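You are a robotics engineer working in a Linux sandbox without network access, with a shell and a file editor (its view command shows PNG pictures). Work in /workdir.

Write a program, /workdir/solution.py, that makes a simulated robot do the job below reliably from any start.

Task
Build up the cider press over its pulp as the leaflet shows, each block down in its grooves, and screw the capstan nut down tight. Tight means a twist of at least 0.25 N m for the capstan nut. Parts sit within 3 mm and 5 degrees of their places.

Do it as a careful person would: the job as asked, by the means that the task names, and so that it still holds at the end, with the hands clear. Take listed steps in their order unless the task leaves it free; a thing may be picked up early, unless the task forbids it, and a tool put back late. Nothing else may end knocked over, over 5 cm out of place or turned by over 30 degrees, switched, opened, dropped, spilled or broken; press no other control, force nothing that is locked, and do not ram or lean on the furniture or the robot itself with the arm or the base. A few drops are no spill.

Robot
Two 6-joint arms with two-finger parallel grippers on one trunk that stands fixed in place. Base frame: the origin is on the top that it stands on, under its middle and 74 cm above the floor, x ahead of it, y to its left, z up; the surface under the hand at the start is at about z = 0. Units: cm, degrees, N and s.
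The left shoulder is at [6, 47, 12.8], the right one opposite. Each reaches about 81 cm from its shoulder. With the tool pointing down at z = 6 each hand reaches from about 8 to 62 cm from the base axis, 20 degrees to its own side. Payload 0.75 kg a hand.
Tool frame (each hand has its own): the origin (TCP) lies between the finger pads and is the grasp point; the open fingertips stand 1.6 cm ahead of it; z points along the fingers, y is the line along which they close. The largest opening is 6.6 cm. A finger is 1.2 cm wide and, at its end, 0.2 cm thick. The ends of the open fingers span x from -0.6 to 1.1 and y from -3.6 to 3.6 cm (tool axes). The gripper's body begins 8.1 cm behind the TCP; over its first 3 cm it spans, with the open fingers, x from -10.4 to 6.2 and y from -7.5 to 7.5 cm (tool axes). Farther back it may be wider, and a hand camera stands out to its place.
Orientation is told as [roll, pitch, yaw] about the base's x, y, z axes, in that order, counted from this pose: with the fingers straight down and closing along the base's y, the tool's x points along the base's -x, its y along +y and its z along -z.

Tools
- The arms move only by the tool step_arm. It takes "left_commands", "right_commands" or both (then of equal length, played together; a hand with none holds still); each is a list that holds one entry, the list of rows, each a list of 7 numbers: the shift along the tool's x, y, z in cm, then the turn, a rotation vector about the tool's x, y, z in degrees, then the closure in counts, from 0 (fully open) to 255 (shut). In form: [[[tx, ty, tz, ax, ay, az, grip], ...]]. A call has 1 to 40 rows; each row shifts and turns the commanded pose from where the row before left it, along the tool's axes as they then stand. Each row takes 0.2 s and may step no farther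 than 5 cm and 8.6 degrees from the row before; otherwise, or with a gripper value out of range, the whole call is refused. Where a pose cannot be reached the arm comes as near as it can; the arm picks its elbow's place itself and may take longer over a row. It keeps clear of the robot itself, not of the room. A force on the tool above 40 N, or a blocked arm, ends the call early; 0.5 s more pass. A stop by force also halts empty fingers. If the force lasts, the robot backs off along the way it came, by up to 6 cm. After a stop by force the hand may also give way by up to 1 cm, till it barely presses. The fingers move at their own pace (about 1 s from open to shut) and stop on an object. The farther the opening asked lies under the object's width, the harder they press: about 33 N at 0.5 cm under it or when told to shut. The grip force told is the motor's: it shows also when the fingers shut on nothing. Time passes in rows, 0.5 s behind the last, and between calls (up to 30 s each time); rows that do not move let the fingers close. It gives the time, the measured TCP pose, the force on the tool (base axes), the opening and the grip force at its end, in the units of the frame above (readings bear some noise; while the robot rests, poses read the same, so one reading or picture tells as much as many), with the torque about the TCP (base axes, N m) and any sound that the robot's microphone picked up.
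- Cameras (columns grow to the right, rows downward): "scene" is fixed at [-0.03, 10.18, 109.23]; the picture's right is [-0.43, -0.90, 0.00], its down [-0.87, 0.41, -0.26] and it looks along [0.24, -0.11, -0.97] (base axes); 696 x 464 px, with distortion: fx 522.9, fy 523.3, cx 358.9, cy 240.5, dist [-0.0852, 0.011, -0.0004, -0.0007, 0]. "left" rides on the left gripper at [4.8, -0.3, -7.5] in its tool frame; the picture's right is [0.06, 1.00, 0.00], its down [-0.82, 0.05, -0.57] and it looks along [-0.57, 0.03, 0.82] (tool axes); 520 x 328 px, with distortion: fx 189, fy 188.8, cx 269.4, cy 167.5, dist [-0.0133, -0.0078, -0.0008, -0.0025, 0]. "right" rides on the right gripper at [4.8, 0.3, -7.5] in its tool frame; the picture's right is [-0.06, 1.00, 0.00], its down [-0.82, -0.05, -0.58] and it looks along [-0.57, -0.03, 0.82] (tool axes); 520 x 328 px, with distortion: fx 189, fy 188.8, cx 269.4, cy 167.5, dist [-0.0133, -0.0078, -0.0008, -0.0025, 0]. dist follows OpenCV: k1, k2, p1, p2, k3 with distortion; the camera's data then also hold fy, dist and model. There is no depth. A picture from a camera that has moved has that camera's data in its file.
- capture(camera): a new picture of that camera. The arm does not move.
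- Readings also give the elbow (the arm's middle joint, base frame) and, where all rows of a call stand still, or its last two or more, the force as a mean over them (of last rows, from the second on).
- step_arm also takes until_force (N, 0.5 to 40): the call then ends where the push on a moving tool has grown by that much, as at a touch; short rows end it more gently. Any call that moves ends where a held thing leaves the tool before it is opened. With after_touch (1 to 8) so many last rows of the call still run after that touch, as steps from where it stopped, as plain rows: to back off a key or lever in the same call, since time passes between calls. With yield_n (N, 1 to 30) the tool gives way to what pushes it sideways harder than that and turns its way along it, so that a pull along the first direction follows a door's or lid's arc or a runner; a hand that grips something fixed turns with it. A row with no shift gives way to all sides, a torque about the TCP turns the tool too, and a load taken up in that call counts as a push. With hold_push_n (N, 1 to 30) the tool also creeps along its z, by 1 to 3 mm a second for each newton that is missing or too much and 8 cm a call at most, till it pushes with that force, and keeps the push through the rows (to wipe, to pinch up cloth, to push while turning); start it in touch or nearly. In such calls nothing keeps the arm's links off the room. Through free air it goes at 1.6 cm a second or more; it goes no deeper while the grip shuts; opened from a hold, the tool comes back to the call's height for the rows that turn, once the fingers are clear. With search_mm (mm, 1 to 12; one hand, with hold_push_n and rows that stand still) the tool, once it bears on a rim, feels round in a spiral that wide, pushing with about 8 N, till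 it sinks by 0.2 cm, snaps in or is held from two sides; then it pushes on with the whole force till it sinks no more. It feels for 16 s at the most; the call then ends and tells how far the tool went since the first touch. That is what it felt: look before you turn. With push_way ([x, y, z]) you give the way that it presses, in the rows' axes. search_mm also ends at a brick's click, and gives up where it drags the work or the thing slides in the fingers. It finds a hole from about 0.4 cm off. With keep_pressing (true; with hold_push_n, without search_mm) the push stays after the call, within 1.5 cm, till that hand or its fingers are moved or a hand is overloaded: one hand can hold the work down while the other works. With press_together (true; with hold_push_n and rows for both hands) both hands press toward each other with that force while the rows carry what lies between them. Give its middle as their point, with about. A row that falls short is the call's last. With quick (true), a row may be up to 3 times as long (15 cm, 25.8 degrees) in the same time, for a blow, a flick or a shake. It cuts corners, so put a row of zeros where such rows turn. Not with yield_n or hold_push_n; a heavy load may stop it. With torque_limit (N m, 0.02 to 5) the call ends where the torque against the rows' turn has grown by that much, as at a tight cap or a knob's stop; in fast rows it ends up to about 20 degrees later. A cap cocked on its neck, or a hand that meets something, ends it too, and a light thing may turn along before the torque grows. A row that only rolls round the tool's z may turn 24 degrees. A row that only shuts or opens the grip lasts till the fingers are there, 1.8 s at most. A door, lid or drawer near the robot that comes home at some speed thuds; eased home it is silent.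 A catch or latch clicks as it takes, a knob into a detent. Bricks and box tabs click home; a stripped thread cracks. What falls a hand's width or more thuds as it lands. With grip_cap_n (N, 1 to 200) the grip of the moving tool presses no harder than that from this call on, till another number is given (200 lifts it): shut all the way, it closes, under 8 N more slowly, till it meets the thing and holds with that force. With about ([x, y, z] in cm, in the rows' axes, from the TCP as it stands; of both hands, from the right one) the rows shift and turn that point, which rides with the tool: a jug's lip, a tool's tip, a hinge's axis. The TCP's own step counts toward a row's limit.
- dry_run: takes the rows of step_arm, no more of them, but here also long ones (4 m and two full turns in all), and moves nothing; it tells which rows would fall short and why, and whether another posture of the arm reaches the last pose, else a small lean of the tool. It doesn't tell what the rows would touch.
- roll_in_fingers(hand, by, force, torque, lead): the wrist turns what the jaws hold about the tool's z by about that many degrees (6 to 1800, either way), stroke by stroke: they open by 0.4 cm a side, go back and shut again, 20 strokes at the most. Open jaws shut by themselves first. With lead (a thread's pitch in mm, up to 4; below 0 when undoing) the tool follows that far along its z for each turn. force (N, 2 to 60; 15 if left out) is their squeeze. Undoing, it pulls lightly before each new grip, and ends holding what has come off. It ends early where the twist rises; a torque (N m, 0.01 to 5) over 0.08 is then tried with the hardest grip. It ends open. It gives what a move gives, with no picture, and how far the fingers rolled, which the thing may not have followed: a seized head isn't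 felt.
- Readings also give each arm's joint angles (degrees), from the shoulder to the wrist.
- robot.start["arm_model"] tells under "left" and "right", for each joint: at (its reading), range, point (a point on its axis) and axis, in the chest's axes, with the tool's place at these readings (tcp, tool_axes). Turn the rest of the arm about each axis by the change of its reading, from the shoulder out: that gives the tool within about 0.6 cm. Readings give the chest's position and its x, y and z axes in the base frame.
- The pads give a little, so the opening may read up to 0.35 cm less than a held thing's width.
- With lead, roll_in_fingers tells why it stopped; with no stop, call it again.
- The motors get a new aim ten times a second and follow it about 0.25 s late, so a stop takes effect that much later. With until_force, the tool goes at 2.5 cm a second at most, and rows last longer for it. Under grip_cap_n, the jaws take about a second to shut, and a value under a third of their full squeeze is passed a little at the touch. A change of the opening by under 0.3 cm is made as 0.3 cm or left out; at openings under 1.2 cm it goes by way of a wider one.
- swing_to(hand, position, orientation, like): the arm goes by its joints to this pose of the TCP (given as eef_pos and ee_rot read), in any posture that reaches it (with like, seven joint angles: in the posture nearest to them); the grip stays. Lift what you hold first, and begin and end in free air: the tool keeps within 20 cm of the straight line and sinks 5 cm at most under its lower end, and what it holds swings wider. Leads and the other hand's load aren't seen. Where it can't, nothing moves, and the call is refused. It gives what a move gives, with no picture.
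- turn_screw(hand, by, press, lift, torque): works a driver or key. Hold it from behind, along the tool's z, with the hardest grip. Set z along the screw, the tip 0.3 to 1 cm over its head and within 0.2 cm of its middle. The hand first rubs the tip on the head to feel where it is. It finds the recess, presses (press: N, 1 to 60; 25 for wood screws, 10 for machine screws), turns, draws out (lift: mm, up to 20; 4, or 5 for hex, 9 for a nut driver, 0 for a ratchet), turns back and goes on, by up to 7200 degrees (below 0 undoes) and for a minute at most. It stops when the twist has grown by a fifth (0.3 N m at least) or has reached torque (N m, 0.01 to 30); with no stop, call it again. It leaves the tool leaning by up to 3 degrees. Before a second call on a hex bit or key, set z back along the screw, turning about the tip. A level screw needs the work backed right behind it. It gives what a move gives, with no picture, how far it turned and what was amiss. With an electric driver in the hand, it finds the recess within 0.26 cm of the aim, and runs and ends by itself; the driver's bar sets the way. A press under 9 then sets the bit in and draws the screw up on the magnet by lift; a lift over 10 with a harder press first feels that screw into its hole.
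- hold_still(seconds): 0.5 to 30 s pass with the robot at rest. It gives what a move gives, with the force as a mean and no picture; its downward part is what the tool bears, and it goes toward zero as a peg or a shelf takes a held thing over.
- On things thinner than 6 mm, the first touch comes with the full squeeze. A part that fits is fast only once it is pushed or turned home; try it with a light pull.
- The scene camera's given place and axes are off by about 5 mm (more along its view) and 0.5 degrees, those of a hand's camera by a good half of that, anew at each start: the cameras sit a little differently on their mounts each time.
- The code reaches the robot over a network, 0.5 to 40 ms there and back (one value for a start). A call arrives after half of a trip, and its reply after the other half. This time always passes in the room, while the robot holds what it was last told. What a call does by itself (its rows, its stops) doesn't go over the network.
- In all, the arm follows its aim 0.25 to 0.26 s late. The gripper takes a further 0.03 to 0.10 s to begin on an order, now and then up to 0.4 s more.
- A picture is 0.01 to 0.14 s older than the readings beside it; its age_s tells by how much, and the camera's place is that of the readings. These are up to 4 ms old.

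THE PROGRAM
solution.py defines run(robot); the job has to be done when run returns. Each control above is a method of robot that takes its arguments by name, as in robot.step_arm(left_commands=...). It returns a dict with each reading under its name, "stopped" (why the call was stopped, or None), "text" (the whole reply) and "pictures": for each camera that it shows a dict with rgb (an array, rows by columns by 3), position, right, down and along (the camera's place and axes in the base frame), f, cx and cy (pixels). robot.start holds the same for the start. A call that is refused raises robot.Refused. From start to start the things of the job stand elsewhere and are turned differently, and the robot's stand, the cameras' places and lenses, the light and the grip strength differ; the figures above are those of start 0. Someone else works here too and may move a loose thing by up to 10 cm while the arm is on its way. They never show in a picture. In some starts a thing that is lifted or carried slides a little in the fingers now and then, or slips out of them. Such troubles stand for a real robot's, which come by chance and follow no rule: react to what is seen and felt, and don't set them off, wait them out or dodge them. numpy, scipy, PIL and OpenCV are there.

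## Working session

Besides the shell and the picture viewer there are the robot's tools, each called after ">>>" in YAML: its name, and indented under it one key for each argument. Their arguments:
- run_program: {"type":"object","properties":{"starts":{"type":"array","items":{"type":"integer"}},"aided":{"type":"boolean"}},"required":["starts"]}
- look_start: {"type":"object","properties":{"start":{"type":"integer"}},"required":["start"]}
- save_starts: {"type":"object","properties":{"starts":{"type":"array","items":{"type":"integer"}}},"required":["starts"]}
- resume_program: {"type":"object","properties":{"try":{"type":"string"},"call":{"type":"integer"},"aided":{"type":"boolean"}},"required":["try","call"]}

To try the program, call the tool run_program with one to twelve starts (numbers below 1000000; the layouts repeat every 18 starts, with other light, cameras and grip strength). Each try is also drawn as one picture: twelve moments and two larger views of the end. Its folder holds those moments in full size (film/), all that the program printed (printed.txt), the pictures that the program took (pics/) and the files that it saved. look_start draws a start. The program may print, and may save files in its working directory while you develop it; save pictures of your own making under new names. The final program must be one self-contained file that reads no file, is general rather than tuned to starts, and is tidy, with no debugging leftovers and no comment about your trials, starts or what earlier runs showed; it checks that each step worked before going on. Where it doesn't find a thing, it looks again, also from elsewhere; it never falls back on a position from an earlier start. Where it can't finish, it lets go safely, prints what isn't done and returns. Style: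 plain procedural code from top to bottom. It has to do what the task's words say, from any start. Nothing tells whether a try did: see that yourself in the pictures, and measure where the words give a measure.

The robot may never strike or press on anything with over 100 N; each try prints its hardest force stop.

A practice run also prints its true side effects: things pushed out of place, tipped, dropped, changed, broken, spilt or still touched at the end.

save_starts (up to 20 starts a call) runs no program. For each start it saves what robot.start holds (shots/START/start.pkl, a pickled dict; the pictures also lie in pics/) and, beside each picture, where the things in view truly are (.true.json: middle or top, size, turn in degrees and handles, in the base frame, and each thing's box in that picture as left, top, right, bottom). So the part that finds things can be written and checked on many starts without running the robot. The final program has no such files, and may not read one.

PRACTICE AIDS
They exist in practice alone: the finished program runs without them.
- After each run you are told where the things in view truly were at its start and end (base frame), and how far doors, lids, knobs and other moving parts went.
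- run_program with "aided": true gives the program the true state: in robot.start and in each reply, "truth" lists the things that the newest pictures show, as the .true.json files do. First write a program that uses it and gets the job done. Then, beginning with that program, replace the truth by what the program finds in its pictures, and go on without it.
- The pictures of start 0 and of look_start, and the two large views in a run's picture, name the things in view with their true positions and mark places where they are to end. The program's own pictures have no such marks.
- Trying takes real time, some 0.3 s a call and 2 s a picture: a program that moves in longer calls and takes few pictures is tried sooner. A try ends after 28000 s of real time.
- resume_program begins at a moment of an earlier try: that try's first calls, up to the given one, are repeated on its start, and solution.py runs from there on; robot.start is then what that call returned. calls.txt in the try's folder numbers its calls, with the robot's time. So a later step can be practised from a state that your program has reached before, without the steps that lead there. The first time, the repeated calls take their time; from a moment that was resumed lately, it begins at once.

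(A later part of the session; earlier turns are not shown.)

```bash
cd /workdir/dev; cat act.py
```

```text
from plan import *

# ---------------------------------------------------------------- moving the arms

DEAD_BAND = np.array([0.15, 0.85, 0.45, 0.2, 0.3, 0.22])    # degrees by which friction holds each joint back
TOO_LITTLE = np.array([0.05, 0.1, 0.1, 0.1, 0.1, 0.2])      # degrees that are not worth moving a joint for
SHOULDER = np.array([0, 1.0, 0, 0, 0, 0])
SHUT = 255
SPOTS = np.array([(x, y, 2.0) for x in range(-3, 64, 3) for y in range(-48, 49, 3)])    # where a lost part may lie


class Trouble(Exception):
    """A step did not work out; the job takes stock and goes on from there."""


def take_readings(job, reply):
    for arm in job['arms']:
        arm['read'] = read_tool(reply, arm['name'])
        arm['q'] = joints_for(arm, arm['read'])
        arm['opening'] = reply[arm['name'] + '_opening']
        arm['twist'] = -np.array(reply[arm['name'] + '_ft_torque']) @ arm['read'][:3, 2]
        if arm['load']:
            arm['load']['pose'] = tool(arm) @ arm['hold']


def tool(arm):
    return true_tool(arm, arm['q'])


def other(job, arm):
    return job['arms'][arm is job['arms'][0]]


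def play(job, arm, rows, **options):
    """Runs rows; gives the reason if they were stopped or fell short."""
    for batch in (rows[k:k + 40] for k in range(0, len(rows), 40)):
        reply = job['robot'].step_arm(**{arm['name'] + '_commands': [batch]}, **options)
        take_readings(job, reply)
        stopped = reply['stopped'] or next((why for key, why in reply.items() if 'out of reach' in key), None)
        for row in batch:
            arm['aim'] = arm['aim'] @ pose(row[:3], row[3:6])
        if stopped or gap(arm['aim'], arm['read'])[0] > 4:
            arm['aim'] = arm['read'] if reply['stopped'] else tool_at(arm, arm['q'] + arm['sag'])
        for one in job['arms']:
            if one['load'] and one['opening'] < one['grasp']['width'] - 0.7:
                thing, one['load'] = one['load'], None
                forget(job, thing)
                raise Trouble(f"the {thing['kind']} slipped out of the {one['name']} hand")
        if stopped:
            return stopped
    return None


def drive(job, arm, path, free=True):
    """Goes through joint angles, aiming each joint ahead by what friction and weight hold it back."""
    aims, last, side = [arm['aim']], arm['q'], np.zeros(6)
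    for q in path:
        moving = np.abs(q - last) > TOO_LITTLE
        side, last = np.where(moving, np.sign(q - last), side), np.where(moving, q, last)
        aims += straight(aims[-1], tool_at(arm, q + arm['sag'] + side * DEAD_BAND), 4.8, 8.4)
    stopped = play(job, arm, rows_between(aims + aims[-1:], arm['grip']))
    if stopped:
        raise Trouble(f"the {arm['name']} arm was stopped: {stopped}")
    if free:
        arm['sag'] = np.clip(arm['sag'] + 0.45 * np.clip(path[-1] - arm['q'], -0.9, 0.9), -1.4, 1.4)


def glide(job, arm, *poses, pace=1.0, free=True):
    """Takes the tool along straight lines through true poses."""
    marks = [tool(arm)]
    for X in poses:
        marks += straight(marks[-1], X, pace, 5.0)
    path = [joints(arm, X) for X in marks[1:]]
    if min(map(leeway, path)) < min(-6, leeway(arm['q']) - 1):
        raise Trouble(f"the {arm['name']} arm cannot reach there")
    drive(job, arm, path, free)


def line_up(job, arm, frame, P, within, free=True):
    """Brings a frame that rides with the tool to P, within so much along and about its axes.

    Small misses are made up with the shoulder and the wrist alone, since those slip in the finest steps.
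    """
    within, light = np.array(within), np.eye(6)[[1, 3, 4, 5]]
    for attempt in range(9):
        now = tool(arm) @ frame
        miss = six(inv(now) @ P) / within
        if np.abs(miss).max() < 1:
            break
        short = (P - now)[:3, 3] * (1, 1, 0.5 if P[2, 3] > now[2, 3] else 1)
        if attempt > 1 and np.linalg.norm(short) > (0.9 if attempt < 4 else 0.6):
            raise Trouble(f"the {arm['name']} hand is held back")
        effects = np.array([six(inv(now) @ true_tool(arm, arm['q'] + one) @ frame) / within for one in light]).T
        step = np.linalg.lstsq(effects, miss, rcond=None)[0]
        if np.abs(effects @ step - miss).max() > 0.8 or np.abs(step).max() > 2.5:
            glide(job, arm, P @ inv(frame), pace=0.8, free=free)
        else:
            step[0] *= abs(six(inv(now) @ P)[:3] @ now[2, :3]) > 0.7 * within[2]
            drive(job, arm, [arm['q'] + step @ light], free)


def raised(arm, q, by):
    """The posture in which the shoulder alone has raised the tool by so much."""
    return q + SHOULDER * by / ((true_tool(arm, q + SHOULDER) - true_tool(arm, q)) @ PINCH)[2, 3]


def swung(arm, frame, P, by):
    """The pose from which the shoulder alone lowers a frame that rides with the tool by so much to P."""
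    return true_tool(arm, raised(arm, joints(arm, P @ inv(frame)), by)) @ frame


def heave(job, arm, by):
    """Raises or lowers the tool with the shoulder alone, which leaves it lined up."""
    drive(job, arm, joint_line(arm, [arm['q'], raised(arm, arm['q'], by)], pace=0.4), free=False)


def draw_back(job, arm, X):
    """Takes the tool straight up and away to X, or with the shoulder alone where X is out of reach."""
    if leeway(joints(arm, X)) > -5:
        glide(job, arm, X)
    else:
        heave(job, arm, (X - tool(arm))[2, 3])


def relax(job, arm):
    """Aims the arm at where it is, so that it no longer presses on anything."""
    drive(job, arm, [arm['q']], free=False)


def counts_for(opening):
    return int(np.clip(round(SHUT * (1 - opening / 6.6)), 0, SHUT))


def set_grip(job, arm, opening):
    """Opens the fingers that far, or shuts them where the opening is 0."""
    arm['grip'] = counts_for(opening)
    play(job, arm, [[0.0] * 6 + [arm['grip']]])


def middle(thing):
    return apply(thing['pose'], SHAPES[thing['kind']]['middle'])


def round_about(spot, spread):
    """Weights for SPOTS that fall off from a spot."""
    return np.exp(-0.5 * np.sum((SPOTS - spot)[:, :2] ** 2, axis=1) / spread ** 2)


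def forget(job, thing):
    """Strikes a part off the list; it is likeliest to be found again near where it was."""
    job['things'] = [one for one in job['things'] if one is not thing]
    job['odds'] = np.maximum(job['odds'], 0.5 * round_about(middle(thing), 25)) + 5 * round_about(middle(thing), 6)


def obstacles_for(job, without=None):
    parts = [(SHAPES[thing['kind']], thing['pose']) for thing in job['things'] if thing is not without]
    return job['fixtures'] + parts + [(STANDS[kind], T) for kind, T in job['stands'].items()]


def parked(arm, outward=18):
    """A tool pose out to the side, where the arm hides nothing."""
    return pose(arm['shoulder'] * (1, 1, 0), (0, 0, outward * np.sign(arm['shoulder'][1]))) @ shift(23, 0, 30) @ TOOL_DOWN


def travel(job, arm, X, insist=True):
    """Takes the tool to a true pose by a way round everything; if there is none, the other hand gives way."""
    points, spare = gripper_skin(max(arm['opening'], 6.6 * (1 - arm['grip'] / SHUT)))
    if arm['load']:
        carried = apply(arm['hold'], skin(SHAPES[arm['load']['kind']]['solids'], 0.9))
        points, spare = np.vstack([points, carried]), np.r_[spare, np.zeros(len(carried))]
    partner = other(job, arm)
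    obstacles = obstacles_for(job, arm['load']) + arm_solids(partner, partner['q'], partner['opening'])
    way = find_way(arm, arm['q'], joints(arm, X), (points, spare), obstacles, job['dice'])
    if way:
        drive(job, arm, joint_line(arm, way, 3.0 if arm['load'] else 4.0, 7.5))
    elif insist and partner['load'] is None:
        travel(job, partner, parked(partner), False)
        travel(job, arm, X, False)
    else:
        raise Trouble(f"the {arm['name']} arm finds no free way")


# ---------------------------------------------------------------- looking with the hands' cameras

FINGER_OUTLINE = [((-1.32, 0.23, -3), (-0.1, 0, 1.6)), ((0, 0, 1.6), (0.76, 0, 1.6)), ((0.86, 0.25, 1.6), (1.85, 1.95, -3))]
IN_HAND = (0.35, 0.15, 0.35, 3, 9, 3)       # how far a load may have slid, along and about the axes of the pads
AT_REST = (0.1, 0.1, 0.03, 0.2, 0.2, 0.7)
ASTRAY = (0.5, 0.5, 0.5, 4, 4, 5)
SHOWS = 0.33                                # the least share of a thing's edges that counts as seen


def camera_skew(view, read, opening):
    """How a hand's camera sits beside its given place, told by the outline of the dark fingers in its picture."""
    share = np.linspace(0.05, 0.95, 24)[:, None]
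    lines = [((np.array(line) + (0, opening / 2, 0)) * (1, side, 1))[::side] for side in (1, -1) for line in FINGER_OUTLINE]
    points = apply(inv(view['read']) @ read, np.vstack([a + share * (b - a) for a, b in lines]))
    grey, move = cv2.GaussianBlur(view['rgb'].mean(axis=2), (0, 0), 0.7), np.zeros(6)
    for span in (16, 8, 3, 3):
        pixels = project(view, apply(pose(move[:3], move[3:]), points))
        along = unit(np.gradient(pixels.reshape(len(lines), -1, 2), axis=1).reshape(-1, 2))
        outward, steps = np.c_[along[:, 1], -along[:, 0]], np.arange(-span, span + 0.1, 0.25)
        tone = read_at(grey if span < 4 else np.log(grey + 25), pixels[:, None] + steps[:, None] * outward[:, None])
        edges = pixels + steps[np.gradient(tone, axis=1).argmax(axis=1), None] * outward

        def misses(guess):
            off = np.sum((edges - project(view, apply(pose(guess[:3], guess[3:]), points))) * outward, axis=1)
            return np.r_[off / (1 + off ** 2) ** 0.4 / 1.5, guess / 0.28]
        move = least_squares(misses, move).x
    return inv(pose(move[:3], move[3:]))


def make_arm(robot, hand):
    start = robot.start
    arm = dict(read_links(start, hand), name=hand, robot=robot, offsets=np.zeros(6), drift=STILL, fixes=[],
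               sag=-0.45 * SHOULDER, overshoot=np.zeros(2), grip=0, load=None, aim=read_tool(start, hand))
    view = make_view(start['pictures'][hand])
    arm['skew'] = camera_skew(view, arm['aim'], start[hand + '_opening'])
    arm['mount'] = inv(arm['aim']) @ view['read'] @ arm['skew']
    return arm


def learn_drift(arm, X, sure):
    """Takes in that the tool truly is at X; the joints' offsets are fitted to all the fixes that were sure."""
    def misses(guess):
        offs = [six(inv(shift(*guess[6:]) @ tool_at(arm, q + guess[:6])) @ Y) for q, Y in arm['fixes']]
        return np.r_[(np.array(offs) / np.repeat([0.15, 0.45], 3)).ravel(), guess / np.repeat([2.5, 0.8], [6, 3])]
    if sure and all(np.abs(q - arm['q']).max() > 10 for q, _ in arm['fixes']):
        arm['fixes'] = arm['fixes'][-15:] + [(arm['q'], X)]
        arm['offsets'] = least_squares(misses, np.zeros(9), loss='soft_l1', f_scale=2, max_nfev=12).x[:6]
    T = tool_at(arm, arm['q'] + arm['offsets'])
    arm['drift'] = X @ inv(T)
    arm['drift'][:3, 3] = (X - T)[:3, 3]


def look(job, arm):
    view = make_view(job['robot'].capture(camera=arm['name'])['pictures'][arm['name']])
    arm['mount'] = inv(arm['read']) @ view['read'] @ arm['skew']
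    return dict(view, camera=arm['name'], pose=tool(arm) @ arm['mount'])


def screens_in(job, view, thing):
    """What may hide a thing's edges from a camera: (shape, pose in its frame, margin)."""
    screens = [(gripper_shape(arm['opening'] + 0.2, arm['name'] != view['camera']), tool(arm), 0.2) for arm in job['arms']]
    screens += [(SHAPES[one['kind']], one['pose'], -0.02 if one['placed'] else 0.05)
                for one in [job['press']] + job['things'] if one is not thing]
    return [(shape, inv(view['pose']) @ T, margin) for shape, T, margin in screens]


def sighting(job, view, thing, stiff, reach=None, moves=(STILL,)):
    """A thing's pose in a camera's frame, the share of its edges that showed, their number and the information."""
    case = view, SHAPES[thing['kind']], inv(view['pose']) @ thing['pose'], stiff, screens_in(job, view, thing)
    return locate(*case, reach, moves) if reach else fit(*case, spans=(3, 2, 2))


def sight(job, view, thing, stiff, reach, moves=(STILL,)):
    """Measures a thing's pose anew in one picture, and the hand that holds it by that; tells whether it showed."""
    T, share = sighting(job, view, thing, stiff, reach, moves)[:2]
    if share > SHOWS:
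        thing['pose'] = view['pose'] @ T
        for arm in job['arms']:
            if arm['load'] is thing and arm['name'] == view['camera']:
                arm['hold'] = inv(tool(arm)) @ thing['pose']
            elif arm['load'] is thing:
                learn_drift(arm, thing['pose'] @ inv(arm['hold']), False)
    return share > SHOWS


def in_hand(arm):
    """The stiffness with which a load is expected where it was held, the reach of a search, and its likely slides."""
    hold = inv(PINCH) @ arm['hold']
    return stiffness(IN_HAND, hold), 1.0, [inv(hold) @ spin(y=a) @ hold for a in (0, -10, 10, -22, 22, -35, 35)]


def trusted(T, info):
    """The information of a sighting, less what errors common to all its edges take away."""
    away = T[:3, :3].T @ T[:3, 3]
    floor = np.diag([0.015, 0.015, 0.015, 0.12, 0.12, 0.12]) ** 2
    floor[:3, :3] += np.outer(away, away) * 0.004 ** 2
    return np.linalg.solve(np.eye(6) + info @ floor, info)


def sight_press(job, view, spread):
    """The press in a hand's picture; it is sought farther off where it does not show as expected."""
    found = sighting(job, view, job['press'], stiffness(spread), 2.5 * spread[0])
    if found[1] < 0.48 and found[2] > 150:
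        line = unit(inv(found[0])[:3, 3])
        moves = [pose(line * depth, line * roll + np.cross(line, UP) * tilt)
                 for depth in (-1.2, 0, 1.2) for roll in (-5, 0, 5) for tilt in (-4, 0, 4)]
        wider = sighting(job, view, job['press'], stiffness([1.5] * 3 + [4.5] * 3), 4.5, moves)
        if wider[1] > max(0.42, found[1] + 0.08):
            return wider, True
    return found, False


def survey(job, arms, mover=None, rough=False, turns=(0,), views=None):
    """Looks at the press with the hands' cameras; learns their drifts and where the parts on and over it are.

    mover is a part that is held or may have moved, by one of the turns too. Gives the share of its edges that
    showed, summed over the pictures.
    """
    views = views or [look(job, arm) for arm in arms]
    things = [job['press']] + [one for one in job['things'] if one['placed'] and one is not mover] + [mover] * bool(mover)
    holder = next((arm for arm in arms if mover and arm['load'] is mover), None)
    poses = [view['pose'] for view in views] + [thing['pose'] for thing in things]
    slacks = [np.repeat([1.0, 3.0], 3) * (1.5 if not arm['fixes'] else 0.5 if rough else 0.25) for arm in arms]
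    slacks += [[1e-3] * 6] + [np.array(ASTRAY) * (2, 2, 2, 5, 5, 9) if one is mover else AT_REST for one in things[1:]]
    unheld = stiffness(np.array(ASTRAY) * (1, 1, 1, 1, 1, len(turns))), 1.3, [spin(z=a) for a in turns]
    search = in_hand(holder) if holder else unheld
    for searching in (True, False):
        sightings, shares, sure = [], np.zeros((len(views), len(things))), []
< truncated lines 311-345 >
...80)) @ spin(y=height - 90) @ shift(z=away)
    return line @ spin(y=aside) @ TOOL_DOWN @ shift(*-arm['mount'][:3, 3])


def watch_poses(job, arm):
    """Where a hand can look at the top of the press from its own side, and how far from it."""
    side, top = np.sign(arm['shoulder'][1]), apply(job['press']['pose'], (0, 0, 2.5))
    for away in (23, 26, 29, 33):
        for around in (65, 80, 95, 110, 125):
            for height in (28, 38):
                yield eye_pose(arm, top, around * side, height, away), away


def take_post(job, arm, work=(), part=None):
    """Sends a free hand to watch the press, clear of the other's tool poses and with the part (kind, pose) in view."""
    partner = other(job, arm)
    postures = [partner['q']] + [joints(partner, X) for X in work]
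    obstacles = obstacles_for(job) + [solid for q in postures for solid in arm_solids(partner, q, 5)]
    choices = []
    for X, away in watch_poses(job, arm):
        q, eye = joints(arm, X), (X @ arm['mount'])[:3, 3]
        if leeway(q) > 0 and arm_room(arm, q, gripper_skin(6.6), obstacles) > 1.8:
            cost = away / 10 + 0.3 * (gap(tool(arm), X)[0] > 1.5) + job['dice'].uniform(0, 0.3 * max(0, job['troubles'] - 1))
            if part:
                points = apply(inv(work[-1]) @ part[1], SHAPES[part[0]]['points'][::5])
                cost += 3 * hidden_by(gripper_shape(2), apply(inv(work[-1]), eye), points, 0.3).mean()
                cost += abs(unit(eye - part[1][:3, 3]) @ unit((work[-1] @ partner['mount'] - part[1])[:3, 3]))
            choices.append((cost, X))
    if not choices:
        raise Trouble(f"the {arm['name']} hand has no room to watch the press")
    X = min(choices, key=first)[1]
    if gap(tool(arm), X)[0] > 1.5:
        arm['grip'] = 0
        travel(job, arm, X)
        survey(job, [arm], rough=True)


def go_to_work(job, arm, X, work, part=None):
    """Takes a hand to X over the press, with the other at its post to watch."""
    partner = other(job, arm)
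    take_post(job, partner, work, part)
    post = tool(partner)
    travel(job, arm, X)
    if gap(tool(partner), post)[0] > 3:
        take_post(job, partner, work, part)


# ---------------------------------------------------------------- picking up and putting in place

UNDER = {'long block': 'half plate', 'dark block': 'long block', 'thrust bar': 'dark block'}
# how closely a part is lined up over its place, along and about its own axes
WITHIN = {'half plate': (0.07, 0.06, 0.25, 1.3, 1.3, 0.5), 'long block': (0.07, 0.05, 0.22, 1.5, 1.2, 0.4),
          'dark block': (0.06, 0.05, 0.22, 1.5, 1.2, 0.5), 'thrust bar': (0.07, 0.07, 0.25, 1.5, 1.5, 0.6),
          'collar': (0.06, 0.06, 0.25, 4, 4, 12), 'nut': (0.06, 0.06, 0.25, 1.5, 1.5, 12)}


def take(job, arm, thing, grasp):
    """Shuts the fingers on a thing that the hand hovers over, after a last look from close by."""
    within, partner = np.array([0.15, 0.15, 0.18, 1.5, 2, 1.5]), other(job, arm)
    line_up(job, arm, PINCH, backed_off(thing['pose'] @ grasp['tool'], 2.5) @ PINCH, 2.2 * within)
    if not sight(job, look(job, arm), thing, stiffness([0.3] * 3 + [2] * 3), 0.8):
        if partner['load'] is None:
            forget(job, thing)
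        raise Trouble(f"the {thing['kind']} is not where it was")
    tips = apply(thing['pose'] @ grasp['tool'], np.vstack(finger_pair(FINGER, grasp['opening'])))
    sunk = max(0, (ground_at(job['board']['pose'], tips) + 0.2 - tips[:, 2]).max())
    line_up(job, arm, PINCH, shift(z=sunk) @ thing['pose'] @ grasp['tool'] @ PINCH, within, free=False)
    set_grip(job, arm, 0)
    if abs(arm['opening'] - grasp['width'] + 0.15) > 0.4:
        raise Trouble(f"the fingers shut to {arm['opening']} cm on the {thing['kind']}")
    site = inv(tool(arm)) @ thing['pose'] @ grasp['site']
    square = np.degrees(np.cross(site[:3, 1], (0, np.sign(site[1, 1]), 0)))
    arm['hold'] = pose(site[:3, 3] * (1, 0, 1), square) @ shift(*-site[:3, 3]) @ site @ inv(grasp['site'])
    arm['load'], arm['grasp'], thing['placed'], partner['load'] = thing, grasp, False, None


def regard_load(job, arm):
    """Measures how the load sits in the fingers, and which way up it is."""
    thing, view = arm['load'], look(job, arm)
    if sight(job, view, thing, *in_hand(arm)):
        shape, screens = SHAPES[thing['kind']], screens_in(job, view, thing)
        ways = [fit(view, shape, inv(view['pose']) @ T, stiffness([0.2] * 3 + [2] * 3), screens, (5, 3, 2))[0]
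                for T in rolled_over(thing['kind'], thing['pose'])]
        if support(view, shape, ways[-1], screens)[0] > support(view, shape, ways[0], screens)[0] + 3:
            thing['pose'], arm['hold'] = view['pose'] @ ways[-1], arm['mount'] @ ways[-1]


def placed(job, kind):
    return [thing for thing in job['things'] if thing['placed'] and thing['kind'] == kind]


def place_of(job, kind, side):
    """Where a part belongs in the press as the leaflet shows it."""
    aside = {'half plate': spin(z=90 - 90 * side), 'long block': shift(y=side * GROOVE),
             'dark block': shift(x=side * GROOVE) @ spin(z=90)}.get(kind, STILL)
    return job['press']['pose'] @ shift(z=LEVEL[kind]) @ aside


def seat(job, kind, side):
    """Where a part goes down into the grooves of the parts under it, as those lie."""
    if kind not in UNDER:
        return place_of(job, kind, side)
    level = job['press']['pose'] @ shift(z=LEVEL[kind])
    outward = {'long block': (0, side, 0), 'dark block': (side, 0, 0), 'thrust bar': (0, 0, 0)}[kind]
    ends = []
    for under in placed(job, UNDER[kind]):
        T = inv(level) @ under['pose']
        slot = GROOVE * (np.round(outward @ T[:3, :3]) + (kind == 'long block', 0, 0))
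        end, due = apply(T, slot) * (1, 1, 0), np.round(apply(T, slot) / GROOVE) * (GROOVE, GROOVE, 0)
        ends.append(end + np.clip(due - end, -0.05, 0.05))
    along = unit(ends[0] - ends[1])
    return level @ pose((ends[0] - along * (ends[0] @ along)) * (kind != 'thrust bar'), (0, 0, heading(along)))


def goals_for(job, kind):
    """The ways down into a kind's free places: a pose over the press, then pairs of poses before and after it enters."""
    top = SPINDLE_TOP - LEVEL[kind]
    heights = {'half plate': [3.5, 1.6, 0], 'long block': [3.5, 1.0, 0], 'dark block': [2.7, 1.05, 0],
               'thrust bar': [top + 1.8, top + 0.5, top - 0.8, 1.05, 0], 'collar': [top + 1.8, top + 0.5, top - 0.7, 0.6],
               'nut': [top + 1.8, top + 0.5, top - 0.5]}[kind]
    outward = [1.2 * (kind == 'half plate')] + [0] * 4
    turns = {'half plate': [0], 'collar': range(0, 360, 15), 'nut': range(0, 360, 15)}.get(kind, [0, 180])
    seats = [seat(job, kind, side) for side in (1, -1)[:COUNT[kind]]]
    return [[S @ spin(z=a) @ shift(x, 0, z) for x, z in zip(outward, heights)] for S in seats for a in turns
            if all(np.linalg.norm(middle(one) - apply(S, SHAPES[kind]['middle'])) > 3 for one in placed(job, kind))]


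def misfit(thing, P):
    """How far a part lies beside P, and how far it stands over it: by its highest corner, or a ring by its middle."""
    shape, T = SHAPES[thing['kind']], inv(P) @ thing['pose']
    marks = shape['middle'][None] if thing['kind'] in ('collar', 'nut') else shape['corners']
    return np.linalg.norm((apply(T, shape['middle']) - shape['middle'])[:2]), (apply(T, marks) - marks)[:, 2].max()


def get_ready(job, arm, goal, stage):
    """Lines the load up for a stage of its way down; gives that way anew, as the parts under it are seen to lie."""
    kind = arm['load']['kind']
    goal = min(goals_for(job, kind), key=lambda one: sum(gap(one[-1], goal[-1])))
    entry = 0.75 if goal[stage + 1][2, 3] > job['press']['pose'][2, 3] + SPINDLE_TOP - 1 else 0.25
    landing = shift(*-arm['overshoot'], entry) @ goal[stage + 1]
    ready = swung(arm, arm['hold'], landing, (goal[stage] - goal[stage + 1])[2, 3] - entry)
    threaded = stage > 1
    line_up(job, arm, arm['hold'], ready, WITHIN[kind] + np.array([0.15, 0.15, 0, 0, 0, 0]) * threaded, not threaded)
    return goal


def insert(job, arm, goal):
    """Brings the load over its place, lines it up by sight and lowers it, trying again where it lands on an edge."""
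    thing, both = arm['load'], [arm, other(job, arm)]
    kind = thing['kind']
    go_to_work(job, arm, goal[0] @ inv(arm['hold']), [P @ inv(arm['hold']) for P in goal], (kind, goal[-1]))
    survey(job, both, thing, rough=True)
    for stage in range(1, len(goal) - 1, 2):
        get_ready(job, arm, goal, stage)
        survey(job, both, thing)
        for attempt in range(10):
            goal = get_ready(job, arm, goal, stage)
            heave(job, arm, (goal[stage + 1] - thing['pose'])[2, 3] - 0.03)
            survey(job, both, thing)
            beside, over = misfit(thing, goal[stage + 1])
            if COUNT[kind] == 2:
                arm['overshoot'] = arm['overshoot'] + 0.3 * np.clip((thing['pose'] - goal[-1])[:2, 3], -0.15, 0.15)
            allowed = (0.09 if kind in BLOCKS else 0.13) + 0.02 * attempt if COUNT[kind] == 2 else 0.25
            if over < 0.3 and beside < allowed:
                break
            heave(job, arm, max(0.5, (goal[stage] - thing['pose'])[2, 3]))
        else:
            raise Trouble(f'the {kind} does not go in')
    if kind == 'collar':
        glide(job, arm, shift(*(goal[-1] - thing['pose'])[:3, 3]) @ tool(arm), pace=0.5, free=False)


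def set_down(job, arm, goal):
    """Puts the load on the board, lowering it until the hand no longer follows."""
    travel(job, arm, goal[0] @ inv(arm['hold']))
    regard_load(job, arm)
    P = min(rolled_over(arm['load']['kind'], goal[-1]), key=lambda T: gap(T, arm['load']['pose'])[1])
    line_up(job, arm, arm['hold'], swung(arm, arm['hold'], P, 1.3), (0.4, 0.4, 0.4, 1.2, 1.2, 1.2))
    heave(job, arm, (P - arm['load']['pose'])[2, 3])
    for _ in range(4):
        before = tool(arm)[2, 3]
        heave(job, arm, -0.5)
        if before - tool(arm)[2, 3] < 0.2:
            break


def let_go(job, arm):
    """Opens the fingers round what they hold and draws them back."""
    relax(job, arm)
    arm['load'] = None
    set_grip(job, arm, arm['grasp']['width'] + 1.0)
    draw_back(job, arm, backed_off(tool(arm), 4.5))


def pass_over(job, giver, grasp, M):
    """Holds the load out at M, where the other hand finds it and takes it over."""
    taker, thing = other(job, giver), giver['load']
    travel(job, giver, M @ inv(giver['hold']))
    sight(job, look(job, giver), thing, *in_hand(giver))
    taker['grip'] = counts_for(grasp['opening'])
    travel(job, taker, backed_off(thing['pose'] @ grasp['tool'], 7))
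    if not sight(job, look(job, taker), thing, stiffness([1] * 3 + [3] * 3), 3):
        raise Trouble(f"the {taker['name']} hand does not see the {thing['kind']} in the other")
    take(job, taker, thing, grasp)
    let_go(job, giver)
    regard_load(job, taker)


# ---------------------------------------------------------------- screwing the nut down

KEY = shift(z=1.0)          # on the axis that the wrist rolls about, level with the pads
KEY_WIDE, KEY_SNUG = 4.3, 3.9       # the opening for going between the wings, and for turning them
KEY_LIFT = 3.2
KEY_PLAY = (0, -18, 18, -36, 36)    # degrees by which the nut may have turned more or less than the wrist
FIRM = 0.6                  # N m: well over the twist asked for, since the reading holds the wrist's friction too


def key_pose(job, arm, nut):
    """The pose of KEY with the fingers between the nut's wings and the wrist wound back, and how far it leans.

    Upright, the tool cannot reach the top of the spindle, so it leans toward the shoulder by as little as it can.
    """
    at = np.r_[job['press']['pose'][:2, 3], nut['pose'][2, 3] + 1.55]
    tilt = np.cross(UP, unit((arm['shoulder'] - at) * (1, 1, 0)))
    for lean in range(3, 40):
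        poses = [pose(at, tilt * lean) @ spin(z=heading(nut['pose'][:3, 0]) + a) @ TOOL_DOWN for a in range(45, 360, 90)]
        postures = [joints(arm, P @ inv(KEY)) for P in poses]
        choices = [(q[5], P) for q, P in zip(postures, poses) if leeway(q) > 1 and q[2] > 28]
        if choices:
            return min(choices, key=first)[1], lean
    return None, np.inf


def set_key(job, arm, nut):
    """From over the nut, winds the wrist back and lowers the fingers between the wings."""
    for _ in range(4):
        lifted = raised(arm, joints(arm, key_pose(job, arm, nut)[0] @ inv(KEY)), KEY_LIFT)
        drive(job, arm, joint_line(arm, [arm['q'], lifted], turn=8))
        if not survey(job, [arm, other(job, arm)], nut, turns=KEY_PLAY):
            raise Trouble('the nut does not show on the spindle')
        P = key_pose(job, arm, nut)[0]
        line_up(job, arm, KEY, swung(arm, KEY, P, KEY_LIFT), (0.15, 0.15, 0.45, 2.5, 2.5, 3))
        heave(job, arm, (P - tool(arm) @ KEY)[2, 3] + 0.25)
        if abs((P - tool(arm) @ KEY)[2, 3]) > 0.3:
            heave(job, arm, np.clip((P - tool(arm) @ KEY)[2, 3], -0.7, 0.7))
        if (tool(arm) @ KEY - P)[2, 3] < 0.45:
            line_up(job, arm, KEY, P, (0.25, 0.25, 0.5, 4, 4, 5), free=False)
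            return set_grip(job, arm, KEY_SNUG)
        heave(job, arm, KEY_LIFT - (tool(arm) @ KEY - P)[2, 3])
    raise Trouble("the fingers do not go between the nut's wings")


def roll_wrist(job, arm, nut, by, step, **options):
    """Rolls the wrist, and the nut with it; gives the reason if it was stopped."""
    before, count = arm['q'][5], int(np.ceil(abs(by) / step))
    stopped = play(job, arm, [[0.0] * 5 + [float(by / count), arm['grip']]] * count, **options)
    if by > 0:
        nut['pose'] = nut['pose'] @ spin(z=before - arm['q'][5])
    return stopped


def screw_down(job, nut):
    """Turns the nut down stroke by stroke, the fingers as a key between its wings, until it is tight."""
    arm = min(job['arms'], key=lambda one: key_pose(job, one, nut)[1])
    P = key_pose(job, arm, nut)[0]
    if P is None:
        raise Trouble('the nut is out of reach')
    arm['grip'] = counts_for(KEY_WIDE)
    go_to_work(job, arm, swung(arm, KEY, P, KEY_LIFT) @ inv(KEY), [P @ spin(z=a) @ inv(KEY) for a in range(270, -1, -45)])
    survey(job, [arm], rough=True)
    for _ in range(16):
        set_key(job, arm, nut)
        if roll_wrist(job, arm, nut, 160 - arm['q'][5], 8, torque_limit=0.15):
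            for _ in range(13):
                off_axis = np.hypot(*(tool(arm) @ KEY - job['press']['pose'])[:2, 3])
                if arm['twist'] < FIRM and arm['q'][5] < 168 and off_axis < 0.8:
                    roll_wrist(job, arm, nut, 3, 3)
        twist, arm['grip'] = arm['twist'], counts_for(KEY_WIDE)
        roll_wrist(job, arm, nut, -6 - 6 * max(twist, 0), 8)
        heave(job, arm, KEY_LIFT + (key_pose(job, arm, nut)[0] - tool(arm) @ KEY)[2, 3])
        if twist >= FIRM and survey(job, job['arms'], nut, turns=KEY_PLAY) and misfit(nut, place_of(job, 'nut', 1))[1] < 0.22:
            return twist
    raise Trouble('the nut does not come down tight')
```

```bash
cd /workdir/dev; cp old/v2_solution.py ../solution.py; sed -n 308,348p act.py; cat job.py
```

```text
    search = in_hand(holder) if holder else unheld
    for searching in (True, False):
        sightings, shares, sure = [], np.zeros((len(views), len(things))), []
        for i, view in enumerate(views):
            for k, thing in enumerate(things):
                if not searching:
                    found = sighting(job, view, thing, stiffness([0.2] * 3 + [1.5] * 3))
                elif k == 0:
                    found, far = sight_press(job, view, slacks[i])
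                    slacks[i] = slacks[i] * (1 + 5 * far)
                elif thing is mover:
                    found = sighting(job, view, thing, *search)
                elif thing['kind'] == 'thrust bar' and not shares[i, 0]:
                    found = sighting(job, view, thing, stiffness(slacks[i]), 2.5 * slacks[i][0])
                else:
                    continue
                if found[1] > SHOWS and found[2] > (150 if searching and k == 0 else 20):
                    sightings.append((i, len(views) + k, found[0], trusted(found[0], found[3])))
                    shares[i, k] = found[1]
                sure += [found[1] > 0.48 and found[2] > 250] * (k == 0)
        if holder:
            sightings.append((arms.index(holder), len(poses) - 1, inv(holder['mount']) @ holder['hold'], search[0]))
        best = reconcile(poses, slacks, sightings)
        for thing, T in zip(things[1:], best[len(views) + 1:]):
            thing['pose'] = T
        for arm, view, T, fix in zip(arms, views, best, sure):
            view['pose'] = T
            learn_drift(arm, T @ inv(arm['mount']), fix and not searching)
    if holder:
        holder['hold'] = inv(tool(holder)) @ mover['pose']
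    if not shares[:, 0].any():
        raise Trouble('the press does not show')
    return shares[:, -1].sum()


def eye_pose(arm, target, around, height, away, aside=20):
    """The tool's pose whose camera looks at a point from a bearing, an elevation and a distance, past the fingertips."""
    line = pose(target, (0, 0, around - 180)) @ spin(y=height - 90) @ shift(z=away)
    return line @ spin(y=aside) @ TOOL_DOWN @ shift(*-arm['mount'][:3, 3])


from act import *

# ---------------------------------------------------------------- keeping track of the loose parts

UPPER_ARM = make_shape([box(-6, 7, -5, 5, -33, 5)], unseen=1)
TABLE = (30, 0, 2), (33, 55, 7)     # the middle and half the size of the space that is searched from overhead
STRAYING = 49                       # along the board from its middle: what lies farther off is none of the kit


def loose(job, kind=None):
    return [thing for thing in job['things'] if not thing['placed'] and kind in (None, thing['kind'])]


def wanted(job):
    """The kinds of parts that the press still lacks, in their order."""
    return [kind for kind in LEVEL if len(placed(job, kind)) < COUNT[kind]]


def astray(job):
    """The parts that lie on the press, but not in their places."""
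    return [thing for thing in loose(job) if middle(thing)[2] > RIM - 1 and np.hypot(*(middle(thing) - summit(job))[:2]) < 11]


def summit(job):
    """The middle of a part that would lie on top of what has been built."""
    return apply(job['press']['pose'], (0, 0, LEVEL[wanted(job)[0]] + 1.5))


def hiding_places(job):
    """SPOTS, with those under the press raised onto what has been built: the stack, or the plates round it."""
    top, away = summit(job)[2], np.hypot(*(SPOTS - summit(job))[:, :2].T)
    ledge = min(top, job['press']['pose'][2, 3] + LEVEL['long block'] + 1.5)
    return np.c_[SPOTS[:, :2], np.select([away < 5, away < 8], [top, ledge], SPOTS[:, 2])]


def park(job, outward=18):
    for arm in job['arms']:
        travel(job, arm, parked(arm, outward))


def look_down(job):
    """A picture from the scene's camera."""
    view = make_view(job['robot'].capture(camera='scene')['pictures']['scene'])
    return dict(view, camera='scene', pose=job.get('overhead', view['pose']))


def find_press(job):
    """Finds the board, the press and the leaflet, with the arms first here and then there."""
    for outward, camera in ((18, None), (70, None), (-35, 0), (-35, 1)):
        park(job, outward)
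        view = look_down(job) if camera is None else look(job, job['arms'][camera])
        stand = find_stand(view)
        if stand:
            job['board'], job['press'] = ({'kind': kind, 'pose': T, 'placed': True} for kind, T in zip(('board', 'press'), stand))
            job['fixtures'] = list(zip((SHAPES['board'], PRESS_HULL, LEAFLET), stand)) + job['fixtures']
            job['tint'] = board_tint(view, stand[0])
            if camera is None:
                job['overhead'] = view['pose']
            return take_stock(job, view, *TABLE)
    raise Trouble('the press is not to be seen')


def blinds(job, view):
    """What hides the table from a camera: (shape, pose in its frame, margin)."""
    solids = job['fixtures'][1:-1] + [(SHAPES[thing['kind']], thing['pose']) for thing in job['things'] if thing['placed']]
    solids = [(shape, T, -0.3) for shape, T in solids]
    for arm in job['arms']:
        if arm['name'] == view['camera']:
            solids.append((gripper_shape(arm['opening'] + 0.2, False), tool(arm), 0.2))
        else:
            elbow = forearm_frame(arm, arm['q']) @ shift(z=-arm['fore']) @ spin(y=-arm['q'][2])
            solids += [(shape, T, 0.8) for shape, T in arm_solids(arm, arm['q'], arm['opening']) + [(UPPER_ARM, elbow)]]
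    return [(shape, inv(view['pose']) @ T, margin) for shape, T, margin in solids]


def overlap(one, another):
    core = apply(inv(one['pose']) @ another['pose'], SHAPES[another['kind']]['core'])
    return np.mean(depth_in(SHAPES[one['kind']], core) < 0.3)


def take_stock(job, view, centre, half):
    """Brings the list of loose parts up to date from a picture of the space round a centre; gives those that it shows."""
    board, kinds, spots = job['board']['pose'], wanted(job), hiding_places(job)
    screens, tint = blinds(job, view), board_tint(view, board, job['tint'])
    fresh, unseen = find_parts(view, kinds, board, np.array(centre), half, tint, screens), []
    if (job['troubles'] or job['looks']) and kinds[0] in BLOCKS + ('nut',) and centre[2] < RIM:
        fresh += find_upended(view, kinds[0], board, centre, half, tint, screens)
    for thing in loose(job):
        clear = in_sight(view, apply(thing['pose'], SHAPES[thing['kind']]['core']), screens)[1].mean()
        clear *= (np.abs(middle(thing) - centre) < half).all()
        again = clear > 0.45 and examine(view, thing['kind'], [thing['pose']], tint, screens)
        if clear > 0.7 or again and again['score'] > FOUND:
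            fresh.append(dict(again, score=again['score'] + 0.05))
        else:
            unseen.append(thing)
    kept = [thing for thing in job['things'] if thing['placed']]
    for thing in sorted(fresh + unseen, key=lambda one: -one['score'] - 0.05 * any(one is new for new in fresh)):
        if (thing['score'] > FOUND and abs(apply(inv(board), middle(thing))[1]) < STRAYING
                and sum(one['kind'] == thing['kind'] for one in kept) < COUNT[thing['kind']]
                and all(max(overlap(one, thing), overlap(thing, one)) < 0.25 for one in kept)):
            kept.append(thing)
    job['things'] = kept
    job['odds'] = job['odds'] * (1 - 0.75 * in_sight(view, spots, screens)[1] * (np.abs(spots - centre) < half).all(axis=1))
    for thing in loose(job, 'thrust bar') + loose(job, 'collar'):
        foot = np.r_[middle(thing)[:2], ground_at(board, middle(thing))]
        job['stands'].setdefault(thing['kind'], pose(foot, (0, 0, heading(thing['pose'][:3, 0]))))
    return [thing for thing in kept if any(thing is new for new in fresh)]


def look_about(job, arm, centre, reach):
    """Takes stock with a hand's camera, whose pose is first mended by the edges of the board and the press."""
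    view, things = look(job, arm), [job['board'], job['press']]
    slack, sightings = np.repeat([0.7, 1.5], 3), []
    for k, thing in enumerate(things):
        T, share, count, info = sighting(job, view, thing, stiffness(slack, inv(view['pose']) @ thing['pose']), 3)
        if share > 0.45 and count > (25, 150)[k]:
            sightings.append((0, k + 1, T, trusted(T, info)))
    view['pose'] = reconcile([view['pose']] + [thing['pose'] for thing in things], [slack] + [[0.1] * 6] * 2, sightings)[0]
    learn_drift(arm, view['pose'] @ inv(arm['mount']), False)
    return take_stock(job, view, centre, (reach, reach, 7))


def make_way(job, arm, work):
    """Sends the other hand off if it is near tool poses that this one needs."""
    partner = other(job, arm)
    solids = [solid for X in work for solid in arm_solids(arm, joints(arm, X), 6.6)]
    if arm_room(partner, partner['q'], gripper_skin(6.6), solids) < 2.4:
        take_post(job, partner, work)


def look_over(job, spot):
    """Looks down at a spot with the hand on that side."""
    arm, obstacles = job['arms'][int(spot[1] < 0)], obstacles_for(job)
    bearing, arm['grip'] = heading(arm['shoulder'] - spot), 0
    poses = [eye_pose(arm, spot, bearing + around, height, away, 14) for away in (30, 36) for height in (75, 62, 50)
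             for around in job['dice'].uniform(-60, 60, 4)]
    costs = [poses_cost(arm, [shift(z=-3) @ X], 6.6, obstacles) + 0.02 * k for k, X in enumerate(poses)]
    if min(costs) < np.inf:
        make_way(job, arm, [poses[np.argmin(costs)]])
        travel(job, arm, poses[np.argmin(costs)])
        look_about(job, arm, spot, 17)


def seek(job, kind):
    """Looks for a part with the hands, each time where it is likeliest to lie, and now and then from overhead."""
    spots = hiding_places(job)
    bare = distances(spots, job['fixtures']) > 0.2
    for _ in range(12):
        job['looks'] += 1
        if job['looks'] % 5 == 2:
            park(job, 18 if job['looks'] % 2 == 0 else 60)
            take_stock(job, look_down(job), *TABLE)
        else:
            covers = np.array([round_about(spot, 6) * bare * (spots[:, 2] == spot[2]) for spot in spots[bare]])
            best = np.argmax(covers @ job['odds'])
            job['odds'] = job['odds'] * (1 - 0.6 * covers[best])
            look_over(job, spots[bare][best])
        if loose(job, kind):
            return
    raise Trouble(f'no {kind} is to be seen')


# ---------------------------------------------------------------- the job


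def resting_goals(job, thing, turn):
    """Ways to bring a part, turned so and with any heading, just over a free patch of the board."""
    kind, board = thing['kind'], job['board']['pose']
    obstacles, body, poses = obstacles_for(job, thing)[1:], skin(SHAPES[kind]['solids'], 1.5), []
    for side in np.array([1, -1]) * np.sign(middle(thing)[1] + 1e-6):
        spots = apply(board, [(x, side * y, 0.4) for x in range(-9, 10, 3) for y in range(15, 34, 3)])
        roomiest = np.argsort(job['dice'].uniform(0, 1.5, len(spots)) - np.minimum(distances(spots, obstacles), 8))[:4]
        poses += [pose(spot, (0, 0, a)) @ stood(kind, turn) for spot in spots[roomiest] for a in range(0, 360, 30)]
    return [[shift(z=3) @ P, P] for P in poses if distances(apply(P, body), obstacles).min() > 1.0]


def press_goals(job, thing):
    """The ways into the press for a part, if it is its turn and no other part lies in the way."""
    due = thing['kind'] == wanted(job)[0] and all(one is thing for one in astray(job))
    return goals_for(job, thing['kind']) if due else []


def ways_on(job, thing):
    """The lists of goals for a part, the best first: its place in the press, a rest upright, on its side or as it lay."""
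    yield press_goals(job, thing)
    for roll in (0, 90, -90) if thing['kind'] in BLOCKS else (0,):
        yield resting_goals(job, thing, spin(x=roll))
    yield resting_goals(job, thing, thing.get('lay', thing['pose']))


def choose_move(job, thing):
    """The hand and grasp for a part; the more went wrong with it, the more the grasp is left to chance."""
    kind, obstacles, places = thing['kind'], obstacles_for(job, thing), press_goals(job, thing)
    for licence in ((0.0, [0]), (0.5, [0]), (0.7, [-16, 16])):
        choices = [dict(grasp, cost=grasp['cost'] + job['dice'].uniform(0, min(job['troubles'], 3)))
                   for grasp in grasps(kind, thing['pose'], *licence)]
        for number, goals in enumerate(ways_on(job, thing)):
            move = (number == 2 and places and best_passing(job['arms'], thing, choices, places, obstacles, job['dice'])
                    or best_move(job['arms'], thing['pose'], choices, goals, obstacles))
            if move:
                return move
    forget(job, thing)
    raise Trouble(f"no hand can take the {kind} as it lies")


def settle(job, arm, thing, fresh):
    """Levels a part that leans on nothing, and shifts the hand and all that it has just seen so that the part rests."""
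    outline, board = SHAPES[thing['kind']]['points'], job['board']['pose']
    points, face = apply(thing['pose'], outline), thing['pose'][:3, :3] @ unit(np.round(thing['pose'][2, :3]))
    leans = distances(points, obstacles_for(job, thing)[1:]).min() < 0.5
    if not (leans or np.ptp(ground_at(board, points))) and angle(face, UP) < 22 and thing['kind'] != 'half plate':
        thing['pose'] = pose(middle(thing), np.degrees(np.cross(face, UP))) @ shift(*-middle(thing)) @ thing['pose']
        points = apply(thing['pose'], outline)
    rise = (ground_at(board, points, 0.7) - points[:, 2]).max()
    if np.linalg.norm((job['stands'].get(thing['kind'], STILL) - thing['pose'])[:2, 3]) < 5:
        rise = min(rise, rise + STAND, key=abs)
    if abs(rise) < 1.5:
        arm['drift'] = shift(z=rise) @ arm['drift']
        for one in fresh:
            one['pose'] = shift(z=rise) @ one['pose']


def next_part(job):
    """The uppermost part that lies astray on the press, or else the likeliest of the kind whose turn it is."""
    if not astray(job) and not loose(job, wanted(job)[0]):
        seek(job, wanted(job)[0])
    return (max(astray(job), key=lambda one: middle(one)[2], default=None)
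            or max(loose(job, wanted(job)[0]), key=lambda one: one['score'] + one.get('visited', 0)))


def approach(job):
    """Brings a hand over the next part, looking again and choosing anew until it lies as the grasp needs it."""
    for _ in range(6):
        thing = next_part(job)
        kind, (arm, grasp) = thing['kind'], choose_move(job, thing)
        X, arm['grip'] = thing['pose'] @ grasp['tool'], counts_for(grasp['opening'])
        make_way(job, arm, [backed_off(X, 7), X])
        travel(job, arm, backed_off(X, 7))
        fresh = look_about(job, arm, middle(thing), 14)
        seen = min((one for one in fresh if one['kind'] == kind),
                   key=lambda one: gap(one['pose'], thing['pose'])[0], default=None)
        if seen is None:
            forget(job, thing)
            continue
        settle(job, arm, seen, fresh)
        alike = (seen['pose'] @ spin(z=a) for a in range(0, 360, SYMMETRY.get(kind, 180)))
        seen.update(pose=min(alike, key=lambda T: gap(T, thing['pose'])[1]), visited=1)
        moved, turned = gap(seen['pose'], thing['pose'])
        if moved < 2.5 and turned < 17 and taking_cost(arm, seen['pose'], grasp, obstacles_for(job, seen)) < np.inf:
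            return arm, seen, grasp
    raise Trouble(f'the {kind} does not lie as it seemed')


def choose_goal(job, arm, ways):
    """The number of the first list of goals that the load can reach as it is held, and the easiest goal in it.

    Where it can reach none, the goal is the place that it was taken from.
    """
    for number, goals in enumerate(ways):
        goal = best_goal(arm, inv(arm['hold']), arm['grasp']['width'], goals, obstacles_for(job, arm['load']))[1]
        if goal:
            return number, goal
    return np.inf, [shift(z=by) @ arm['load']['lay'] for by in (3.4, 0.4)]


def check_place(job, thing, views):
    """Looks whether a part in the press is where it belongs, and books it as placed if so."""
    kind, outcomes = thing['kind'], []
    places = [place_of(job, kind, side) @ spin(z=a) for side in (1, -1) for a in range(0, 360, SYMMETRY.get(kind, 180))]
    P = min(places, key=lambda one: sum(gap(one, thing['pose'])))
    for guess in [thing['pose']] + [P] * (kind != 'nut'):
        thing['pose'] = guess
        outcomes.append((survey(job, job['arms'], thing, views=views), thing['pose']))
    share, thing['pose'] = max(outcomes, key=first)
    T, (beside, over) = inv(job['press']['pose']) @ thing['pose'], misfit(thing, P)
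    allowed = 0.28 if thing['placed'] else min(0.28, (0.17 if kind in BLOCKS else 0.22) + 0.025 * job['troubles'])
    if share and kind == 'nut' and beside < 0.4 and T[2, 3] < SPINDLE_TOP - 0.3:
        thing['placed'] = True
    elif share and beside < allowed and over < 0.3:
        thing.update(placed=True, pose=job['press']['pose'] @ pose((*T[:2, 3], LEVEL[kind]), (0, 0, heading(T[:3, 0]))))
    else:
        for one in job['things']:
            one['placed'] = one['placed'] and one is not thing and LEVEL[one['kind']] <= LEVEL[kind]
        if not share:
            forget(job, thing)
            raise Trouble(f'the {kind} does not show in the press')
        raise Trouble(f'the {kind} lies {beside:.1f} cm beside and {over:.1f} cm over its place')


def inspect(job):
    """Looks whether the uppermost parts still sit in their places, and whether a lost part has come to lie on the press."""
    for arm in job['arms']:
        take_post(job, arm)
    views = [look(job, arm) for arm in job['arms']]
    for kind in [kind for kind in LEVEL if kind not in wanted(job)][-1:] + wanted(job)[:1]:
        for thing in placed(job, kind):
            check_place(job, thing, views)
    if wanted(job) and np.max(job['odds'] * (hiding_places(job)[:, 2] > RIM)) > 1.2:
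        look_over(job, summit(job))


def lift(job, arm, by):
    """Raises the load by so much, or off the spindle if it is on it."""
    over = inv(job['press']['pose']) @ arm['load']['pose']
    threaded = np.hypot(*over[:2, 3]) < 1 and COUNT[arm['load']['kind']] == 1
    draw_back(job, arm, shift(z=max(by, (SPINDLE_TOP + 1.5 - over[2, 3]) * threaded)) @ tool(arm))


def bring(job):
    """Takes the next part into the press, by way of the other hand if need be, or to where it can be taken better."""
    arm, thing, grasp = approach(job)
    take(job, arm, thing, grasp)
    job['looks'], thing['lay'] = 0, thing['pose']
    lift(job, arm, 4)
    regard_load(job, arm)
    (number, goal), places = choose_goal(job, arm, ways_on(job, thing)), press_goals(job, thing)
    meeting = number > 1 and places and best_meeting([arm, other(job, arm)], thing['kind'], inv(arm['hold']), grasp['width'],
                                                     places, obstacles_for(job, thing), job['dice'])
    if meeting:
        make_way(job, arm, [meeting[1] @ inv(arm['hold'])])
        pass_over(job, arm, *meeting)
        arm = other(job, arm)
        number, goal = choose_goal(job, arm, ways_on(job, thing))
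    if number == 0:
        insert(job, arm, goal)
        let_go(job, arm)
        check_place(job, thing, [look(job, one) for one in job['arms']])
        job['troubles'] = 0
    else:
        make_way(job, arm, [P @ inv(arm['hold']) for P in goal])
        set_down(job, arm, goal)
        let_go(job, arm)


def get_clear(job, arm):
    """Frees a hand after trouble: a load is lifted clear and put on the board, empty fingers open and draw back."""
    thing = arm['load']
    if thing is None:
        if arm['grip'] == SHUT:
            set_grip(job, arm, max(arm['opening'] + 1.2, 3))
        if arm_room(arm, arm['q'], gripper_skin(arm['opening']), obstacles_for(job)) < 1:
            draw_back(job, arm, backed_off(tool(arm), 4.5))
        return
    lift(job, arm, 2)
    goal = choose_goal(job, arm, list(ways_on(job, thing))[1:])[1]
    make_way(job, arm, [P @ inv(arm['hold']) for P in goal])
    set_down(job, arm, goal)
    let_go(job, arm)


def free_hands(job):
    for arm in sorted(job['arms'], key=lambda one: one['load'] is not None):
        get_clear(job, arm)


def next_step(job):
    """Does the next thing that the leaflet asks for; after trouble it first frees the hands and looks the press over."""
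    if job['press'] is None:
        find_press(job)
        for arm in job['arms']:
            take_post(job, arm)
    elif job['troubled']:
        free_hands(job)
        inspect(job)
    job['troubled'] = False
    if wanted(job):
        bring(job)
    else:
        job['twist'] = screw_down(job, placed(job, 'nut')[0])


def new_job(robot):
    arms = [make_arm(robot, hand) for hand in HANDS]
    fixtures = [(MAST, STILL)] + [(ARM_BASE, shift(*arm['shoulder'][:2])) for arm in arms] + [(TRUNK, STILL)]
    job = {'robot': robot, 'arms': arms, 'dice': np.random.default_rng(0),
           'fixtures': fixtures, 'press': None, 'things': [], 'stands': {},
           'odds': round_about((30, 0, 0), 30),     # how likely a lost part is to lie at each of SPOTS
           'looks': 0, 'troubles': 0, 'troubled': False, 'twist': None}
    take_readings(job, robot.start)
    return job


def leave(job):
    """Empties both hands and swings them clear."""
    for _ in range(4):
        try:
            free_hands(job)
            return park(job)
        except (Trouble, job['robot'].Refused) as trouble:
            print(f'While leaving, {trouble}.')


def run(robot):
    job = new_job(robot)
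    for _ in range(60):
        try:
            next_step(job)
        except (Trouble, robot.Refused, np.linalg.LinAlgError) as trouble:
            print(f'Trying again, since {trouble}.')
            job['troubled'], job['troubles'] = True, job['troubles'] + 1
        if job['twist'] or job['troubles'] > 8:
            break
    leave(job)
    missing = [kind for kind in LEVEL for _ in range(COUNT[kind] - len(placed(job, kind)))]
    if job['twist']:
        print(f"The press is built up and the nut is tight ({job['twist']:.2f} N m).")
    else:
        print('Not done:', ', '.join([f'a {kind} is not in its place' for kind in missing] + ['the nut is not tight']) + '.')
```

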